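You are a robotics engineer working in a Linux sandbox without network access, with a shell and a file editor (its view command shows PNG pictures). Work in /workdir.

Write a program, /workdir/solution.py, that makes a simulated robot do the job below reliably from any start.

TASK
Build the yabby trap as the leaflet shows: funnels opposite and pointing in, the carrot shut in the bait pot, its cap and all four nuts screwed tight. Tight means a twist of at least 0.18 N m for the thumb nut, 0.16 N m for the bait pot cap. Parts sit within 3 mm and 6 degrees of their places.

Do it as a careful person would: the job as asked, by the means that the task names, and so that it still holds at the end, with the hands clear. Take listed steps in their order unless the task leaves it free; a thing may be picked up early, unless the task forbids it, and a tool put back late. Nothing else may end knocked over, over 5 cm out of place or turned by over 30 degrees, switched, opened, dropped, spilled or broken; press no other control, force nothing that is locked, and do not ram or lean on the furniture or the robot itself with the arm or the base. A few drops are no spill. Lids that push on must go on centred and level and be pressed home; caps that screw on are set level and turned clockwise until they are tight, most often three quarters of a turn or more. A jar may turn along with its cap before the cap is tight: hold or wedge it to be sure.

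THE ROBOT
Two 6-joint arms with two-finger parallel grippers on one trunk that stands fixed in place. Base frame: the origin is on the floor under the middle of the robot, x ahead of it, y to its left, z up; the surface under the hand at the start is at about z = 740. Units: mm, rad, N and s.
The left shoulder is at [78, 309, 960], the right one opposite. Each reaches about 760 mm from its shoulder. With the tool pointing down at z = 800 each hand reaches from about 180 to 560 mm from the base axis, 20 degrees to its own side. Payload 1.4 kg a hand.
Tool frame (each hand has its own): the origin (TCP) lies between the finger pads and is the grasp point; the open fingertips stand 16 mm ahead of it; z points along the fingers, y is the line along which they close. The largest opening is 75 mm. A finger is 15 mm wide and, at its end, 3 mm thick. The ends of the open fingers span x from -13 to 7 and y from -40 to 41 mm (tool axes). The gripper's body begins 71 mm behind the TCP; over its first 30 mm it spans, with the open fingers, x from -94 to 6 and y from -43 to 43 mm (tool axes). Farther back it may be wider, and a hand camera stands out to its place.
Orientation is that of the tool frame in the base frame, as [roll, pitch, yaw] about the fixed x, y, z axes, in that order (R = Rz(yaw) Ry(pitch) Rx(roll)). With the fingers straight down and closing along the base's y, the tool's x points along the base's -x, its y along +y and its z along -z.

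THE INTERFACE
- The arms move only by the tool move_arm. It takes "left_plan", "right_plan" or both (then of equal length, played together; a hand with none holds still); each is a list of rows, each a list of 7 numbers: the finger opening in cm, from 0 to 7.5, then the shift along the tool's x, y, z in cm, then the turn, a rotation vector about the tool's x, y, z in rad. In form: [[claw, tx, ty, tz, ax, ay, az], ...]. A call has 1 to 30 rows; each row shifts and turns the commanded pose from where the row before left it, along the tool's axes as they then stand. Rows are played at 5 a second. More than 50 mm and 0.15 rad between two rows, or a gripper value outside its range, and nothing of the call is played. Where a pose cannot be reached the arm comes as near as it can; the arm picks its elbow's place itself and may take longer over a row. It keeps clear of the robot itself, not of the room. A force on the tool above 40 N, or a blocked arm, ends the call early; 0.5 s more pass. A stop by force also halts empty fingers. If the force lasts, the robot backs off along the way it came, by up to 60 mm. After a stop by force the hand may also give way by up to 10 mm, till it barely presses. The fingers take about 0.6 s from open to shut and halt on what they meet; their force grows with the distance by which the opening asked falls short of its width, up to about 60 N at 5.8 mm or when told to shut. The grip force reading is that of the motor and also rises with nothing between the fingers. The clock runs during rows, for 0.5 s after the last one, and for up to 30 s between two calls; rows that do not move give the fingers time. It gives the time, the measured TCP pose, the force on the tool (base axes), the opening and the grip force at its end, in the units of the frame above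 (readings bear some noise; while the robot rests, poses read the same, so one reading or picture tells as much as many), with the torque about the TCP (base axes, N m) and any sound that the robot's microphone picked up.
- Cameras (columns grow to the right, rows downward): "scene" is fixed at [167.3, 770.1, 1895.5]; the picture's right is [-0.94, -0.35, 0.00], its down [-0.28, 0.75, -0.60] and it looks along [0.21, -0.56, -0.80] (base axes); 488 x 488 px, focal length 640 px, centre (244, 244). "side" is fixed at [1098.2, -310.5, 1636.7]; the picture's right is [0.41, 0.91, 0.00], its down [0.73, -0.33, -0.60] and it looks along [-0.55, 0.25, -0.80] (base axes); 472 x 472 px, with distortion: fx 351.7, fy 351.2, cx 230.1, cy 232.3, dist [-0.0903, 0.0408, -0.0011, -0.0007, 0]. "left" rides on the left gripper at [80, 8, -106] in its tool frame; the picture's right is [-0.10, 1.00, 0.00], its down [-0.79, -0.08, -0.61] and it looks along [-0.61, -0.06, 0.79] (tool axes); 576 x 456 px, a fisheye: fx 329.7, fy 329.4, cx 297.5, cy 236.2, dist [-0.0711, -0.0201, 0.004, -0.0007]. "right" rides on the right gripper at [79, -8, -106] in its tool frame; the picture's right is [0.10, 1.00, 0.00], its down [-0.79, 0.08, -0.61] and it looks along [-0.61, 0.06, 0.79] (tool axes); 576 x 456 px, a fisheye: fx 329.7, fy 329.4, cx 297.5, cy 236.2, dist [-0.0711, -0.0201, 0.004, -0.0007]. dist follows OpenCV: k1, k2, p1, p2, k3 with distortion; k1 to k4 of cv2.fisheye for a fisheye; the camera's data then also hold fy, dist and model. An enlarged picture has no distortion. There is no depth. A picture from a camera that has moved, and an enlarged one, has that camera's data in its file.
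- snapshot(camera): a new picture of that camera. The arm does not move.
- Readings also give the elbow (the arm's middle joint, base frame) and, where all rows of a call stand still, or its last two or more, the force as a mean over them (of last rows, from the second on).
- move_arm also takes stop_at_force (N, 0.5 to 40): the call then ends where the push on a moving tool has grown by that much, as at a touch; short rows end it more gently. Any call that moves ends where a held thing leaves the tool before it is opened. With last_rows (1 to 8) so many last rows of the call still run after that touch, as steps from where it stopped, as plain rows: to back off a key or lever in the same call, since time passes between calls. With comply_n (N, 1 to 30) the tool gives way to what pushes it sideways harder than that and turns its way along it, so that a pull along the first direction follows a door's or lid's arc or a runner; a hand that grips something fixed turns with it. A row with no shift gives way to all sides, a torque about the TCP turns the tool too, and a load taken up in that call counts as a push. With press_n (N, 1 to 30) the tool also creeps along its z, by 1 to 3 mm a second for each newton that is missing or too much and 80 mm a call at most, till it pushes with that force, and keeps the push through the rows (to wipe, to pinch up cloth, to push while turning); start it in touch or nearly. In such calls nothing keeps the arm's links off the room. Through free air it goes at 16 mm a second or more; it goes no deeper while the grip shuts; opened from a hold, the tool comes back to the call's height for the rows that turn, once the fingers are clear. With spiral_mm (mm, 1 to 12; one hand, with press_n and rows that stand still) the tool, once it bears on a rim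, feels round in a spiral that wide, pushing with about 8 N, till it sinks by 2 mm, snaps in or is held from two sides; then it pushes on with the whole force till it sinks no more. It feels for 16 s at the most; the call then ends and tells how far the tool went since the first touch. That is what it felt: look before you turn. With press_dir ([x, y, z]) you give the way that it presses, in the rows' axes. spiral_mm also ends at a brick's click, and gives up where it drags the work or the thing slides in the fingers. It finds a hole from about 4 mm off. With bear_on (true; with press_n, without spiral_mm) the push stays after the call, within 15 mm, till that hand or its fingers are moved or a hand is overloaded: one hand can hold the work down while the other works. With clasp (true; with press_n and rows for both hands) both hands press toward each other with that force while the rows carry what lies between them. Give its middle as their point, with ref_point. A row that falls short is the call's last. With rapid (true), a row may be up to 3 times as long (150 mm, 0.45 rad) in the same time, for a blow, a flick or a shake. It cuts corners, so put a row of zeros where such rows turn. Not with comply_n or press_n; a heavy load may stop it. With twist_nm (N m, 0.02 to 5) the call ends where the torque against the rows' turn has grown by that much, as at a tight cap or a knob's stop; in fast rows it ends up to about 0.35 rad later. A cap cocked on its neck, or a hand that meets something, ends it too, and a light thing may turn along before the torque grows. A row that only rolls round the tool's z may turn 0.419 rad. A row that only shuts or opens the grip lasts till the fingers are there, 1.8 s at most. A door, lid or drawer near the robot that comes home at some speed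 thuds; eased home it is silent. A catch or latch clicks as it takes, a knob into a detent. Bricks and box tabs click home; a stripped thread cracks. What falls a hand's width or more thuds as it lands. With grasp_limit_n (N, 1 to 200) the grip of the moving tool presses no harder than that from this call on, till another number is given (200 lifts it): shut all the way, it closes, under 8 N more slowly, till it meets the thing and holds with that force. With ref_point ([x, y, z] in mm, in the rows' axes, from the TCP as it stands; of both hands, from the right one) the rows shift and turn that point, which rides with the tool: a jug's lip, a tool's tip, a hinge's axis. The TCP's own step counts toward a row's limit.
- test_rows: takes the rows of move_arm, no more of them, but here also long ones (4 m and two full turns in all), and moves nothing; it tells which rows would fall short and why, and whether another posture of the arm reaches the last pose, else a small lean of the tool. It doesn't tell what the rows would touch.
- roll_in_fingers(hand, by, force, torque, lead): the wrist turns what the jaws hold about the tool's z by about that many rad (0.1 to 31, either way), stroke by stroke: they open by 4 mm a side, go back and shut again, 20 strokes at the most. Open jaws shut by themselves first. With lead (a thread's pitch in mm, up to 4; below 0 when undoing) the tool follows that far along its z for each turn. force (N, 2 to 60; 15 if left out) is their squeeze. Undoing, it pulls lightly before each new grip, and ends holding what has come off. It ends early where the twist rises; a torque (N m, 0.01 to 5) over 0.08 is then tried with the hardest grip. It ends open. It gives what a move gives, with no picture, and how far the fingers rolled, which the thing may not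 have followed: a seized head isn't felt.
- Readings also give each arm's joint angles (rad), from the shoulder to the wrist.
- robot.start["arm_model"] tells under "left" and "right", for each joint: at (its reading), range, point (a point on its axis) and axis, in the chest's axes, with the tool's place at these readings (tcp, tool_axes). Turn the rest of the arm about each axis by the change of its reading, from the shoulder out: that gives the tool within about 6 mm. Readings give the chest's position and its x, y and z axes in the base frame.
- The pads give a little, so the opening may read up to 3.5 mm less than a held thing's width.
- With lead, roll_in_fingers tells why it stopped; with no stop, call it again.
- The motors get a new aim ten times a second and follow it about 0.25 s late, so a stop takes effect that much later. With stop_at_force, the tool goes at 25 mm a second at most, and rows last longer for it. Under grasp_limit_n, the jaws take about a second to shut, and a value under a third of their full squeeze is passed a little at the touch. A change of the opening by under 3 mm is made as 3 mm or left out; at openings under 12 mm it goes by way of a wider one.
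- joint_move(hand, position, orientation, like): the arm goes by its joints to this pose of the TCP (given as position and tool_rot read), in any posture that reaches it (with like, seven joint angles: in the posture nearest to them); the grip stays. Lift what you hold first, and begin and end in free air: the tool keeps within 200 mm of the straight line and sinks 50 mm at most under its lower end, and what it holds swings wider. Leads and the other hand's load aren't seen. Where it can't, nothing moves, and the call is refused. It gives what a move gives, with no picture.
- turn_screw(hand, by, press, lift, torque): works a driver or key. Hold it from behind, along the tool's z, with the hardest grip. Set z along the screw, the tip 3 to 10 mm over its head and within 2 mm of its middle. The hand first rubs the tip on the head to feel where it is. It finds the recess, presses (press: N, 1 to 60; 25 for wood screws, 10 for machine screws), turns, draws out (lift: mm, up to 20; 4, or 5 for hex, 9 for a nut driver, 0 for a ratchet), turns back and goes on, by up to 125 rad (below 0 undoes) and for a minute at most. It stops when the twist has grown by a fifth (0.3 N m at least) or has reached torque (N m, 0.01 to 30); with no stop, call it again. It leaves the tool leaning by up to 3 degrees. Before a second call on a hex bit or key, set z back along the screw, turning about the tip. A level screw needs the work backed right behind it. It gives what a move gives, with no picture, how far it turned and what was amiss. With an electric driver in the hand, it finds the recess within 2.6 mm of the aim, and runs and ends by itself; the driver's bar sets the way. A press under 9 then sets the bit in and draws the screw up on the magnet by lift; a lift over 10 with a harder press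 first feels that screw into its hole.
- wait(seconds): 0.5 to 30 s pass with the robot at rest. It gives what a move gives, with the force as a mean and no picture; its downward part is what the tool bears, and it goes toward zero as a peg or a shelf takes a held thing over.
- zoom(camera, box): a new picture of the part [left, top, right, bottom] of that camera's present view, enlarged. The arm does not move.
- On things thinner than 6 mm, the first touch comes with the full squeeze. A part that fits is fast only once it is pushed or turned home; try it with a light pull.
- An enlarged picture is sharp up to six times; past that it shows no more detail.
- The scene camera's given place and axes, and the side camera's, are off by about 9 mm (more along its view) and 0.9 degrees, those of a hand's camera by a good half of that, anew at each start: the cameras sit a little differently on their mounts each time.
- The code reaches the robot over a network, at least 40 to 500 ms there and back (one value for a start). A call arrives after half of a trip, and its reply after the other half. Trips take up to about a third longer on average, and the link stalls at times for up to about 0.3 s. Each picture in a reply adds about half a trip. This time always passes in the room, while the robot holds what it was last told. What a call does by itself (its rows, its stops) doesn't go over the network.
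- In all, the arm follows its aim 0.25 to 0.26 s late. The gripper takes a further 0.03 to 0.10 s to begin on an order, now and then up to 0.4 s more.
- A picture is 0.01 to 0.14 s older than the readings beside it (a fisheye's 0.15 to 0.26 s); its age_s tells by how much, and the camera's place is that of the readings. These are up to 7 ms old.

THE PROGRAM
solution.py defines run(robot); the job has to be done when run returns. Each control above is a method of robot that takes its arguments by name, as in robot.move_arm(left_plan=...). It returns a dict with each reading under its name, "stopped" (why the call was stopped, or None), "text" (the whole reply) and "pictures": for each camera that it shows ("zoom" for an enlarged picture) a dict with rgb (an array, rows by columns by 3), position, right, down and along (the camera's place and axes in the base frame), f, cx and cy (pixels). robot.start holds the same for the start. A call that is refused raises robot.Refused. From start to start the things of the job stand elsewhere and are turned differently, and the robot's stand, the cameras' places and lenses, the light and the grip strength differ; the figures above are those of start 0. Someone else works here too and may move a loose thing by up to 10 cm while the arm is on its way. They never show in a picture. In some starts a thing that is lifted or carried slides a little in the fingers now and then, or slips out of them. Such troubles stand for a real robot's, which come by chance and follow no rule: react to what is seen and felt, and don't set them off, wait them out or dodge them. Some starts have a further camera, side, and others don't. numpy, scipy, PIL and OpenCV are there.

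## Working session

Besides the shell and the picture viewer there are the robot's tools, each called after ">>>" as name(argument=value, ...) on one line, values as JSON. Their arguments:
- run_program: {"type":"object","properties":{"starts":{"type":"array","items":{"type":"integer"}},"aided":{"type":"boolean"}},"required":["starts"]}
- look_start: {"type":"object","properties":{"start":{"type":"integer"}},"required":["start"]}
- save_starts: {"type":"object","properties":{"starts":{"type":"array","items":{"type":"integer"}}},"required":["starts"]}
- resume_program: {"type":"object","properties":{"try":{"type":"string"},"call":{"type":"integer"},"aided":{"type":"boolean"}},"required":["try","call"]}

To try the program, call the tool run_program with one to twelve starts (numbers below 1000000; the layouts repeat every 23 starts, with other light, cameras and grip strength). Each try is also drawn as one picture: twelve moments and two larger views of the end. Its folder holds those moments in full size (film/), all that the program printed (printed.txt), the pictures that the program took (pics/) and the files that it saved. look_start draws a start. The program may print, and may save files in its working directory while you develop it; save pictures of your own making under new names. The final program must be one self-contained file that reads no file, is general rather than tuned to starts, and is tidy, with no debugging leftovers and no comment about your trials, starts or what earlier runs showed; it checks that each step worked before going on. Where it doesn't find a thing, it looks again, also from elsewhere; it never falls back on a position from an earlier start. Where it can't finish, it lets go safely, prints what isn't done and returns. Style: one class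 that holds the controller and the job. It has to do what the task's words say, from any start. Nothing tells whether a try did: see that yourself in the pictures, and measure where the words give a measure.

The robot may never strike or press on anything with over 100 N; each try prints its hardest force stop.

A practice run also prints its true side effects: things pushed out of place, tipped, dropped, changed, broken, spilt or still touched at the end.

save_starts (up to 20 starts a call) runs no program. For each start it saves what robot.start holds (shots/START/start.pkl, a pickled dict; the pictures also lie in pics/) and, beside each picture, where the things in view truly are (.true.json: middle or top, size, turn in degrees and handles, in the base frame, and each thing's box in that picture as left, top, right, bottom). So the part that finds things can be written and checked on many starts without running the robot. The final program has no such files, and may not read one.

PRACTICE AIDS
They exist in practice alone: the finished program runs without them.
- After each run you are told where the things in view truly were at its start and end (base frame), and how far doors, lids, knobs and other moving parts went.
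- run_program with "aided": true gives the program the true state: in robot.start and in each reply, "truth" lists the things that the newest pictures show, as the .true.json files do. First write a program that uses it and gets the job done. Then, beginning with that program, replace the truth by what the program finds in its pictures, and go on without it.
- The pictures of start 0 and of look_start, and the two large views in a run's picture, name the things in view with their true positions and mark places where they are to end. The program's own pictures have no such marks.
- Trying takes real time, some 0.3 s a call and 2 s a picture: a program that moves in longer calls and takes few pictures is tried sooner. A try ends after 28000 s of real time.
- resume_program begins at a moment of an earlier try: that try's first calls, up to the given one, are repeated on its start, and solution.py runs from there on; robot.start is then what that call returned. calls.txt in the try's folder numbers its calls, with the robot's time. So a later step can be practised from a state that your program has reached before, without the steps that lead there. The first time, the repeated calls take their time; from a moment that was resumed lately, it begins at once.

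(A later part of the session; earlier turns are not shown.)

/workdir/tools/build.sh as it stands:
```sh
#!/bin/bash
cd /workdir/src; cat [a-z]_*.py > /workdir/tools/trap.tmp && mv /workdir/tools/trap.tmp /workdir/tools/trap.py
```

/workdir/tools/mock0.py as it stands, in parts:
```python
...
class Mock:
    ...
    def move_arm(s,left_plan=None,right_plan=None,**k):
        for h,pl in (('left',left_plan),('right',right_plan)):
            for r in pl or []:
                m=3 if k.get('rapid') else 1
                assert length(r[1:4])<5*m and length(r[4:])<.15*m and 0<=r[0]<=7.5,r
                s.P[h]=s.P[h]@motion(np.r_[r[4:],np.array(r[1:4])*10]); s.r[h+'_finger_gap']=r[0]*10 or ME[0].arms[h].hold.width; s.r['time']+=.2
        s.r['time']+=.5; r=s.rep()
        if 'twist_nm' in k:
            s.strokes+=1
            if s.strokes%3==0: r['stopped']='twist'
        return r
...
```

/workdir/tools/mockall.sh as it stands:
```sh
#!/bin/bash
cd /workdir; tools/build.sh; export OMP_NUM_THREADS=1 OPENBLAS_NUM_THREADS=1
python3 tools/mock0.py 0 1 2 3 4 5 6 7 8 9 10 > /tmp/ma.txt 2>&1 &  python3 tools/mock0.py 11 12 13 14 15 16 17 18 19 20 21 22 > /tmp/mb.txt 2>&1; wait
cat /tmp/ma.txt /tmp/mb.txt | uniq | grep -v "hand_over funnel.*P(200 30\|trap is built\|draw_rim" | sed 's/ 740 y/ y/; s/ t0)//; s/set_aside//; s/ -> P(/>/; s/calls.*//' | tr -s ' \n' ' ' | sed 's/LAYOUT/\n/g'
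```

```bash
cd /workdir; cat src/f_fit.py; grep -h "STOPPED" runs/04[3689]_start*/log.txt | sed 's/^ *[0-9]* *[0-9]* *//; s/[0-9.]\+/N/g' | sort | uniq -c | sort -rn | head
```

```text
    # -------------------------------------------------------------- fitting parts

    def misses(self, part, goal):
        """How far the leading points of a part are from their places at a goal."""
        return carry(self.pose(part), part.shape.leading) - carry(goal, part.shape.leading)

    def seat_at(self, part, height):
        """The pose of a part over its seat, at a height above the table."""
        return self.pose(self.base) @ shift(z=height - part.seat[2, 3]) @ part.seat

    def over_seat(self, part, within):
        return part.seat is not None and length(self.misses(part, self.seat_at(part, 0))[:, :2]).max() < within

    def put_in_seat(self, part):
        self.rebase(part, self.base, part.seat, [0.004, 0.004, 0.004, 0.5, 0.5, 3])
        self.loosen(self.base, NUDGE)

    def light_push(self, hand, point):
        """The force that lets a point of the tool sink clearly when nothing bears it."""
        turning = self.giving(hand, self.arms[hand].joints, (0, 0, 1), point)
        return np.clip(11 / (turning ** 2 @ STIFFNESS), 2, 5)

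    def wiggle(self, hand, goal, radius, swing=0.0, harder=0.0, turn=0.0, **options):
        """Circles, swings or turns the load about a pose while pressing it straight down; gives its misses."""
        part, time = self.arms[hand].load, np.linspace(0, 1, 29)[1:] if radius else np.ones(1)
        size = np.minimum(1, np.minimum(4 * time, 3 * (1 - time)))
        across, along = size * np.cos(6 * PI * time), size * np.sin(6 * PI * time)
        sunk = min(self.misses(part, goal)[:, 2].mean(), 0)
        yaws = swing * size * np.sin(10 * PI * time) + turn * time
        poses = shift(radius * across, radius * along, sunk) @ goal @ spin(2, yaws)
        path, point = self.reach(hand, self.holding_at(hand, poses))[0], part.local[:3, 3]
        forces = (self.light_push(hand, point) + harder) * np.c_[-along / 4, across / 4, -np.ones(len(time))]
        self.follow(hand, path, free=False, push=self.giving(hand, path, forces, point), **options)
        return self.misses(part, goal)

    def is_caught(self, hand):
        """Tells whether something keeps the load from being moved to and fro."""
        part, tool, places = self.arms[hand].load, self.tool(hand), []
        for aside in (5, -5):
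            self.slide(hand, tool @ shift(0, aside), step=6, free=False)
            places.append(self.pose(part)[:2, 3])
        return length(places[1] - places[0]) < 4.5

    def tap_in(self, hand, goal):
        """Sets the load down again and again, each time where its way in most likely is; tells whether it sank in."""
        part, lead, tops = self.arms[hand].load, np.zeros(2), [-1.0]
        places = np.mgrid[-5:5.1:0.5, -5:5.1:0.5].reshape(2, -1).T
        chances = (1 + (length(places) / 3) ** 2) ** -2

        def catches(offsets):
            return np.exp(-(length(offsets) / 1.3) ** 4)

        for tap in range(12):
            top, target = np.median(tops), places[(catches(places[:, None] - places) @ chances).argmax()]
            aim, lifted = shift(*target + lead) @ goal, shift(*self.misses(part, goal)[0, :2], top + 4) @ goal
            hop = np.vstack([[lifted], shift(z=top + np.array([4.5, 4.5, 2.5, 0.5, -1])) @ aim])
            self.follow(hand, self.reach(hand, self.holding_at(hand, hop))[0], rest=0, free=False)
            self.wiggle(hand, aim, 0)
            miss = self.misses(part, goal)[0]
            if top - 4 < miss[2] and (miss[2] < top - 0.7 or not tap):
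                self.wiggle(hand, shift(*miss[:2]) @ goal, 2)
            depth = self.misses(part, goal)[0, 2]
            if (not tap or depth < top - 2) and self.is_caught(hand) if part.kind == "nut" else depth < top - 3.5:
                return True
            tops.append(depth)
            lead = np.clip(lead + (target - miss[:2]) / 2, -3, 3)
            chances *= 1 - 0.9 * catches(places - miss[:2])
        return False

    def rock_in(self, hand, goal):
        """Rocks a wide load on its seat until all its leading points sink in."""
        part = self.arms[hand].load
        self.slide(hand, self.holding_at(hand, shift(z=-2) @ goal), step=4, free=False)
        for radius in (0, 2, 3.5, 5):
            if self.wiggle(hand, goal, radius, 0.7 * radius / length(part.shape.leading).max())[:, 2].max() < -4.5:
                break

    def thread_on(self, hand, goal):
        """Gives the cap its first turn; tells whether it then stands a light pull, and else turns it back."""
        part = self.arms[hand].load
        turn, point = np.diff(self.sweep(hand, goal, THREADS["cap"].grasp))[0], part.local[:3, 3]
        self.make_way(hand, self.holding_at(hand, goal @ spin(2, np.linspace(0, turn, 9))))
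        self.slide(hand, self.holding_at(hand, shift(z=-2) @ goal), step=4, free=False)
        self.wiggle(hand, goal, 1.5)
        self.grip(hand, 0.0, grasp_limit_n=25)
        self.wiggle(hand, goal, 1.0, turn=turn, twist_nm=0.25)
        path = [self.reach(hand, shift(z=1) @ self.tool(hand))[0]] * 2
        self.follow(hand, path, free=False, push=self.giving(hand, path, (0, 0, self.light_push(hand, point)), point))
        if self.misses(part, goal)[0, 2] < 2:
            return True
        yaw = turn / 2 + wrap(heading(inverse(goal) @ self.pose(part)) - turn / 2)
        self.turn(hand, shift(z=8) @ goal, inverse(part.local), (yaw, 0))
        return False

    def aim_at(self, hand, goal, cameras):
        """Measures the load and what is built round its goal, in whole pictures and in close ones."""
        part, seen = self.arms[hand].load, False
        around = carry(goal, part.shape.leading)[:, None] + np.array(list(itertools.product((-20, 20), repeat=3)))
        for camera, points in itertools.product(cameras, [None, *around]):
            if points is None:
                picture = self.picture(camera)
                self.track(picture, self.base, NUDGE)
            else:
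                picture = self.close_up(camera, points)
                self.measure(picture, self.base)
            if points is not None or part.kind not in ROUND:
                seen = seen and self.measure(picture, part) or self.see_load(picture, part)

    def has_entered(self, hand, cameras, depth):
        """Checks that all leading points of the load have sunk into their places by some depth."""
        part = self.arms[hand].load
        self.aim_at(hand, self.seat_at(part, SEATS[part.kind].contact), cameras)
        miss = self.misses(part, self.seat_at(part, SEATS[part.kind].contact))
        return miss[:, 2].max() < -depth and length(miss[:, :2]).max() < 6

    def lower(self, hand, goal):
        """Lets a load that has found its way sink to its goal, in short steps so that it cannot bind hard."""
        part = self.arms[hand].load
        for _ in range(10):
            above = self.misses(part, goal)[:, 2].mean()
            step = shift(z=max(above - 25, 0)) @ goal
            path = self.reach(hand, self.holding_at(hand, between(shift(z=above) @ goal, step, 3)))[0]
            self.follow(hand, path, free=False, push=self.giving(hand, path, (0, 0, -1.5), part.local[:3, 3]))
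            if above < 25:
                break
            if self.misses(part, step)[:, 2].mean() > 5:
                self.wiggle(hand, step, 1.5)

    def insert(self, hand):
        """Feels the load into its seat; for most parts a second camera shows what the hand's own cannot: depth."""
        part, witness = self.arms[hand].load, []
        contact, home = SEATS[part.kind].contact, part.seat[2, 3]
        above, *below = self.holding_at(hand, np.array([self.seat_at(part, z) for z in (contact + 25, contact, home)]))
        self.go(hand, above, *below)
        if part.kind not in ("carrot", "post"):
            near = self.view(OTHER[hand], (part, self.base), self.seat_at(part, contact)[:3, 3], (200, 450), below)
            witness = [OTHER[hand] if near else "scene"]
        self.aim_at(hand, self.seat_at(part, contact + 12), witness or [hand])
        for _ in range(4):
            self.settle(hand, self.holding_at(hand, self.seat_at(part, contact + 11)), 3)
            self.aim_at(hand, self.seat_at(part, contact), witness + [hand])
            goal = self.seat_at(part, contact)
            if part.kind == "cap":
                entered = self.thread_on(hand, goal)
            elif len(part.shape.leading) > 1:
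                self.rock_in(hand, goal)
                entered = self.has_entered(hand, witness, 4.5)
            else:
                entered = self.tap_in(hand, goal) and self.has_entered(hand, witness, 0)
            if entered:
                break
            lift = 12 - self.misses(part, goal)[:, 2].min()
            self.slide(hand, shift(z=lift) @ self.tool(hand), step=8, rest=0, free=False)
        else:
            raise Setback(f"the {part.kind} did not go in")
        if part.kind == "carrot":
            self.settle(hand, self.holding_at(hand, self.seat_at(part, home)), 3)
        elif part.kind != "cap":
            self.press_home(hand)
        self.leave_in_seat(hand)

    def press_home(self, hand):
        """Takes a load that has found its way down to its seat; a post has to be turned into its square socket."""
        part = self.arms[hand].load
        goal, post = self.pose(self.base) @ part.seat, part.kind == "post"
        self.grip(hand, 0.0, grasp_limit_n=14)
        self.lower(hand, goal)
        for radius in (1.5, 3) if post else (0, 1.5, 3):
            if self.wiggle(hand, goal, radius, 0.02 * radius * post, 2.0)[:, 2].max() < 2:
                return

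    def press_again(self, part):
        """Takes hold of a part that stands too high and works it home."""
        goal = self.pose(self.base) @ part.seat
        choice = self.choose_grasp(part, HOLDS[part.kind], goal[None], 0)
        if choice is not None:
            hand = choice.hand
            self.take(part, choice)
            self.slide(hand, self.holding_at(hand, shift(z=8 + self.misses(part, goal)[:, 2].max()) @ goal), step=4)
            self.aim_at(hand, self.pose(part), [hand])
            self.press_home(hand)
            self.leave_in_seat(hand)

    def leave_in_seat(self, hand):
        self.put_in_seat(self.arms[hand].load)
        self.release(hand)

    def turn(self, hand, axis, grasp, yaws, sink=0.0, step=0.12, **options):
        """Turns the tool about an upright axis from one yaw to another while it sinks."""
        parts = np.linspace(0, 1, int(abs(yaws[1] - yaws[0]) / step) + 2)[1:]
        poses = axis @ shift(z=-sink * parts) @ spin(2, yaws[0] + (yaws[1] - yaws[0]) * parts) @ grasp
        return self.follow(hand, self.reach(hand, poses)[0], free=False, **options)

    def sweep(self, hand, axis, grasp):
        """The first and last yaw of the longest clockwise turn that a hand can make about an upright axis."""
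        yaws = np.arange(PI, -3 * PI, -0.05)
        good = np.r_[False, self.reach(hand, axis @ spin(2, yaws) @ grasp)[1] > 0.12, False]
        runs = np.flatnonzero(np.diff(good)).reshape(-1, 2) - [0, 1]
        return max(yaws[runs], default=np.zeros(2), key=lambda ends: ends[0] - ends[1])

    def stands_twist(self, hand, torque):
        """Twists the gripped part clockwise by the wrist's spring; tells whether it stands a torque in N mm."""
        self.grip(hand, 0.0, grasp_limit_n=200)
        for _ in range(7):
            before = self.tool(hand)
            joints, margin = self.reach(hand, before @ spin(2, torque / STIFFNESS[5] + 0.02))
            if margin < 0.02 or self.follow(hand, [joints], free=False):
                break
            if twist(inverse(before) @ self.tool(hand))[2] < 0.02:
                return True
        return False

    def screw(self, part):
        """Turns a part on its thread, stroke by stroke, until it is tight."""
        thread, hold, grasp = THREADS[part.kind], HOLDS[part.kind], THREADS[part.kind].grasp
        sweeps = {side: self.sweep(side, self.pose(part), grasp) for side in SIDE}
        hand = max(SIDE, key=lambda side: np.ptp(sweeps[side]) - out_from(side, self.pose(part)) / 300
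                   - length((self.tool(side) - self.pose(part))[:3, 3]) / 500)
        arm, (first, last) = self.arms[hand], sweeps[hand]
        if first - last < 1:
            raise Setback(f"the {part.kind} is out of reach for turning")
        arm.claw, arm.hold = hold.opening, hold
        self.go(hand, *self.pose(part) @ shift(z=np.linspace(22, 0, 9)) @ spin(2, np.linspace(first, last, 9)) @ grasp)
        for stroke in range(24):
            self.get_in_step(hand)
            picture = self.picture(hand)
            self.track(picture, self.base, NUDGE)
            self.measure(picture, part)
            self.settle(hand, self.pose(part) @ spin(2, first) @ grasp, 2.5)
            self.grip(hand, 0.0, grasp_limit_n=25)
            if abs(arm.gap - hold.width) > 4:
                self.release(hand)
                raise Setback(f"the fingers missed the {part.kind}")
            held, wrist = inverse(self.pose(part)) @ self.tool(hand), arm.joints[5]
            yaw = first + wrap(heading(held @ DOWN) - first)
            off = carry(inverse(grasp) @ spin(2, -yaw) @ held, PAD)[0] - PAD[0]
            stopped = self.turn(hand, self.pose(part), grasp @ shift(off[0], 0, off[2]), (yaw, last),
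                                thread.pitch * (yaw - last) / 2 / PI + 1.5, twist_nm=0.2)
            tight = "torque" in (stopped or "") and stroke > 0 and self.stands_twist(hand, thread.tight)
            part.local = part.local @ shift(z=-thread.pitch * abs(arm.joints[5] - wrist) / 2 / PI)
            self.loosen(part, [0, 0, 0, 0, 0, 0.3 * thread.pitch])
            if tight:
                self.release(hand)
                return
            yaw = last + wrap(heading(inverse(self.pose(part)) @ self.tool(hand) @ DOWN) - last - 2) + 2
            self.grip(hand, hold.opening)
            self.turn(hand, self.pose(part) @ shift(z=3), grasp, (yaw, first), step=0.25, rapid=True)
        raise Setback(f"the {part.kind} does not get tight")

    def see_in_seat(self, hand, part):
        """Measures a part on the base; a post is sought anew, as it may have turned on its rod."""
        picture = self.picture(hand)
        if not self.track(picture, self.base, NUDGE):
            return False
        if part.kind == "carrot":
            return pot_is_filled(picture, self.relation(self.cameras[hand], self.base)[0])
        if part.kind != "post":
            return self.track(picture, part, STRAY)
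        picture, trials = self.close_up(hand, self.outline(part)), []
        self.measure(picture, self.base)
        for turn in (-PI / 6, PI / 6, 0):
            self.rebase(part, self.base, part.seat @ shift(z=3) @ spin(2, turn), ON_ROD)
            trials.append((proof(self.match(picture, part), part.kind), turn))
        merit, turn = max(trials)
        part.local = part.local @ spin(2, turn)
        return merit > 0.58 and self.measure(picture, part)

    def height_over_seat(self, part):
        """Measures how far a part stands over its last place; one that is not seen there is lost."""
        middle = self.outline(part).mean(0)
        hands = sorted(SIDE, key=lambda hand: length(self.tool(hand)[:3, 3] - middle), reverse="wall" in part.kind)
        height = None
        for attempt, hand in enumerate(hands * 3):
            if (attempt < 2 or self.view(hand, (part, self.base), middle, (170, 350))) and self.see_in_seat(hand, part):
                off = inverse(part.seat) @ part.local
                height = off[2, 3] + SEATS[part.kind].sinks
                if part.kind == "post" and abs(wrap(heading(off), PI / 2)) > 0.15:
                    height = max(height, SOCKET_DEPTH)
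                if height < 2.5 or attempt > 1:
                    break
        if height is None:
            part.parent, part.local = None, self.pose(part)
            raise self.lose(part, "is not seen in its seat")
        if not self.over_seat(part, 10):
            self.rebase(part, None, self.pose(part), GRIPPED)
            part.seat = None
            raise Setback(f"the {part.kind} lies beside its seat")
        return height
     47 STOPPED move_arm stopped in row N (right hand): the torque grew by the amount asked; the commanded pose is now the measured one
     42 STOPPED move_arm stopped in row N (left hand): the torque grew by the amount asked; the commanded pose is now the measured one
      2 STOPPED move_arm stopped in row N (right hand): the held thing left the tool; the commanded pose is now the measured one
```

```bash
cd /workdir; sed -i "s/r\['stopped'\]='twist'/r['stopped']='the torque grew'/" tools/mock0.py; timeout 570 tools/mockall.sh > /tmp/mockall3.out 2>&1; diff <(cut -c1-150 /tmp/mockall2.out) <(cut -c1-150 /tmp/mockall3.out) | head -20; grep -c . /tmp/mockall3.out; grep -i "stopped\|error\|setback" /tmp/mockall3.out | cut -c1-300; cp tools/full.py solution.py; tail -15 solution.py
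```

```text
2,5c2,5
<  0 nut@361,4>320 220 y-110 haul base@588,-44>325 -18 y0 
<  1 cap@382,-145>360 -300 y-89 nut@329,-18>300 280 y94 nut@318,119>280 380 y136 haul base@571,102>315 36 y-0 
<  2 nut@368,-115>380 -400 y61 haul base@610,52>325 6 y0 
<  3 nut@320,-119>320 -240 y-8 nut@314,-5>320 -360 y-151 nut@506,-56>420 -400 y171 haul base@423,211>325 0 y-0 cap@650,-304>440 -280 y-18 
---
>  0 nut@361,4>320 220 y-110 haul base@588,-44>325 -18 y0 Setback: the nut did not go in. Stopped because the nut did not go in. Not done: nut, nut, nut
>  1 cap@382,-145>360 -300 y-89 nut@329,-18>300 280 y94 nut@318,119>280 380 y136 haul base@571,102>315 36 y-0 Setback: the nut did not go in. Stopped be
>  2 nut@368,-115>380 -400 y61 haul base@610,52>325 6 y0 Setback: the nut did not go in. Stopped because the nut did not go in. Not done: nut, nut, nut,
>  3 nut@320,-119>320 -240 y-8 nut@314,-5>320 -360 y-151 nut@506,-56>420 -400 y171 haul base@423,211>325 0 y-0 cap@650,-304>440 -280 y-18 Setback: the n
7,23c7,23
<  5 nut@354,-55>420 -240 y-68 nut@420,-136>400 -340 y-9 haul base@602,49>325 -0 y0 
<  6 nut@334,-155>300 -240 y-25 nut@417,-84>420 -220 y80 haul base@583,15>325 -0 y0 
<  7 nut@420,-177>420 -220 y1 nut@379,56>300 260 y-157 haul base@573,49>325 6 y-0 
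<  8 cap@329,-63>280 -420 y38 nut@405,-93>420 -220 y-32 haul base@570,112>325 0 y-0 
<  9 rim@594,-134>560 -300 y92 nut@277,-70>280 -420 y70 nut@338,207>280 400 y92 nut@361,-115>260 -240 y-95 haul base@500,213>325 0 y-0 
<  10 carrot@289,-198>300 -260 y-28 nut@365,7>300 240 y-44 haul base@573,-42>325 -6 y0 
<  11 cap@456,-192>420 -320 y14 nut@436,88>280 300 y17 nut@406,-118>300 -420 y74 nut@370,-7>280 -220 y-161 haul base@638,105>325 0 y0 
<  12 nut@334,70>300 260 y180 nut@382,-42>320 -320 y-102 haul base@595,47>330 18 y-2 
<  13 nut@455,-197>420 -260 y160 haul base@625,-40>325 -18 y0 nut@608,-228>360 -360 y-115 nut@529,-419>400 -460 y90 haul rim@787,-336>627 -336 y-175 
23
 0 nut@361,4>320 220 y-110 haul base@588,-44>325 -18 y0 Setback: the nut did not go in. Stopped because the nut did not go in. Not done: nut, nut, nut, nut. 
 1 cap@382,-145>360 -300 y-89 nut@329,-18>300 280 y94 nut@318,119>280 380 y136 haul base@571,102>315 36 y-0 Setback: the nut did not go in. Stopped because the nut did not go in. Not done: nut, nut, nut, nut. 
 2 nut@368,-115>380 -400 y61 haul base@610,52>325 6 y0 Setback: the nut did not go in. Stopped because the nut did not go in. Not done: nut, nut, nut, nut. 
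 3 nut@320,-119>320 -240 y-8 nut@314,-5>320 -360 y-151 nut@506,-56>420 -400 y171 haul base@423,211>325 0 y-0 cap@650,-304>440 -280 y-18 Setback: the nut did not go in. Stopped because the nut did not go in. Not done: nut, nut, nut, nut. 
 4 nut@343,-131>300 -280 y-52 haul base@606,-49>310 -30 y0 post@670,317>420 420 y-65 post@419,419>280 200 y-111 nut@478,-237>380 -360 y-131 haul rim@771,-362>631 -342 y-178 Setback: the nut did not go in. Stopped because the nut did not go in. Not done: nut, nut, nut, nut. 
 5 nut@354,-55>420 -240 y-68 nut@420,-136>400 -340 y-9 haul base@602,49>325 -0 y0 Setback: the nut did not go in. Stopped because the nut did not go in. Not done: nut, nut, nut, nut. 
 6 nut@334,-155>300 -240 y-25 nut@417,-84>420 -220 y80 haul base@583,15>325 -0 y0 Setback: the nut did not go in. Stopped because the nut did not go in. Not done: nut, nut, nut, nut. 
 7 nut@420,-177>420 -220 y1 nut@379,56>300 260 y-157 haul base@573,49>325 6 y-0 Setback: the nut did not go in. Stopped because the nut did not go in. Not done: nut, nut, nut, nut. 
 8 cap@329,-63>280 -420 y38 nut@405,-93>420 -220 y-32 haul base@570,112>325 0 y-0 Setback: the nut did not go in. Stopped because the nut did not go in. Not done: nut, nut, nut, nut. 
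 9 rim@594,-134>560 -300 y92 nut@277,-70>280 -420 y70 nut@338,207>280 400 y92 nut@361,-115>260 -240 y-95 haul base@500,213>325 0 y-0 Setback: the nut did not go in. Stopped because the nut did not go in. Not done: nut, nut, nut, nut. 
 10 carrot@289,-198>300 -260 y-28 nut@365,7>300 240 y-44 haul base@573,-42>325 -6 y0 Setback: the nut did not go in. Stopped because the nut did not go in. Not done: nut, nut, nut, nut. 
 11 cap@456,-192>420 -320 y14 nut@436,88>280 300 y17 nut@406,-118>300 -420 y74 nut@370,-7>280 -220 y-161 haul base@638,105>325 0 y0 Setback: the nut did not go in. Stopped because the nut did not go in. Not done: nut, nut, nut, nut. 
 12 nut@334,70>300 260 y180 nut@382,-42>320 -320 y-102 haul base@595,47>330 18 y-2 Setback: the nut did not go in. Stopped because the nut did not go in. Not done: nut, nut, nut, nut. 
 13 nut@455,-197>420 -260 y160 haul base@625,-40>325 -18 y0 nut@608,-228>360 -360 y-115 nut@529,-419>400 -460 y90 haul rim@787,-336>627 -336 y-175 Setback: the nut did not go in. Stopped because the nut did not go in. Not done: nut, nut, nut, nut. 
 14 carrot@462,-173>440 -260 y79 nut@330,79>280 240 y-112 nut@330,-112>320 -240 y32 haul base@598,34>325 0 y-0 Setback: the nut did not go in. Stopped because the nut did not go in. Not done: nut, nut, nut, nut. 
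 15 nut@372,76>280 240 y-34 nut@333,3>300 -260 y1 haul base@577,19>325 0 y0 Setback: the nut did not go in. Stopped because the nut did not go in. Not done: nut, nut, nut, nut. 
 16 cap@370,-159>360 -260 y-85 nut@334,80>300 260 y33 nut@418,-22>440 -360 y-22 haul base@623,-22>325 -0 y0 Setback: the nut did not go in. Stopped because the nut did not go in. Not done: nut, nut, nut, nut. 
 17 nut@396,50>340 260 y177 nut@442,-32>440 -240 y144 haul base@623,7>325 -0 y0 Setback: the nut did not go in. Stopped because the nut did not go in. Not done: nut, nut, nut, nut. 
 18 nut@382,121>300 260 y114 nut@469,-167>440 -220 y135 haul base@574,14>325 -0 y0 Setback: the nut did not go in. Stopped because the nut did not go in. Not done: nut, nut, nut, nut. 
 19 cap@497,-134>400 -240 y7 haul base@301,7>325 -6 y-0 nut@543,-369>360 -300 y-62 haul rim@767,-253>607 -253 y-5 Setback: the nut did not go in. Stopped because the nut did not go in. Not done: nut, nut, nut, nut. 
 20 nut@351,115>320 260 y-77 nut@374,-53>300 -260 y-100 haul base@571,62>325 0 y0 Setback: the nut did not go in. Stopped because the nut did not go in. Not done: nut, nut, nut, nut. 
 21 cap@410,-21>300 280 y115 nut@380,-143>280 -240 y-170 nut@300,-89>280 -400 y-40 haul base@620,104>325 6 y-0 Setback: the nut did not go in. Stopped because the nut did not go in. Not done: nut, nut, nut, nut. 
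 22 rim@592,165>700 180 y-25 carrot@391,-82>480 -220 y47 nut@279,213>40 660 y-33 nut@273,121>560 -300 y26 nut@476,44>560 -140 y5 nut@247,161>360 660 y-178 haul base@411,402>330 18 y-2 cap@665,-51>360 280 y126 Setback: the nut did not go in. Stopped because the nut did not go in. Not done: nut, nut, 
import sys; sys.path.insert(0,'/workdir/tools')
from dev import *
def run(robot):
    s=Dev(robot); s.build(); print(s.ncall, 'calls', round(s.reply['time']), 's; cpu', round(time.process_time()))
```

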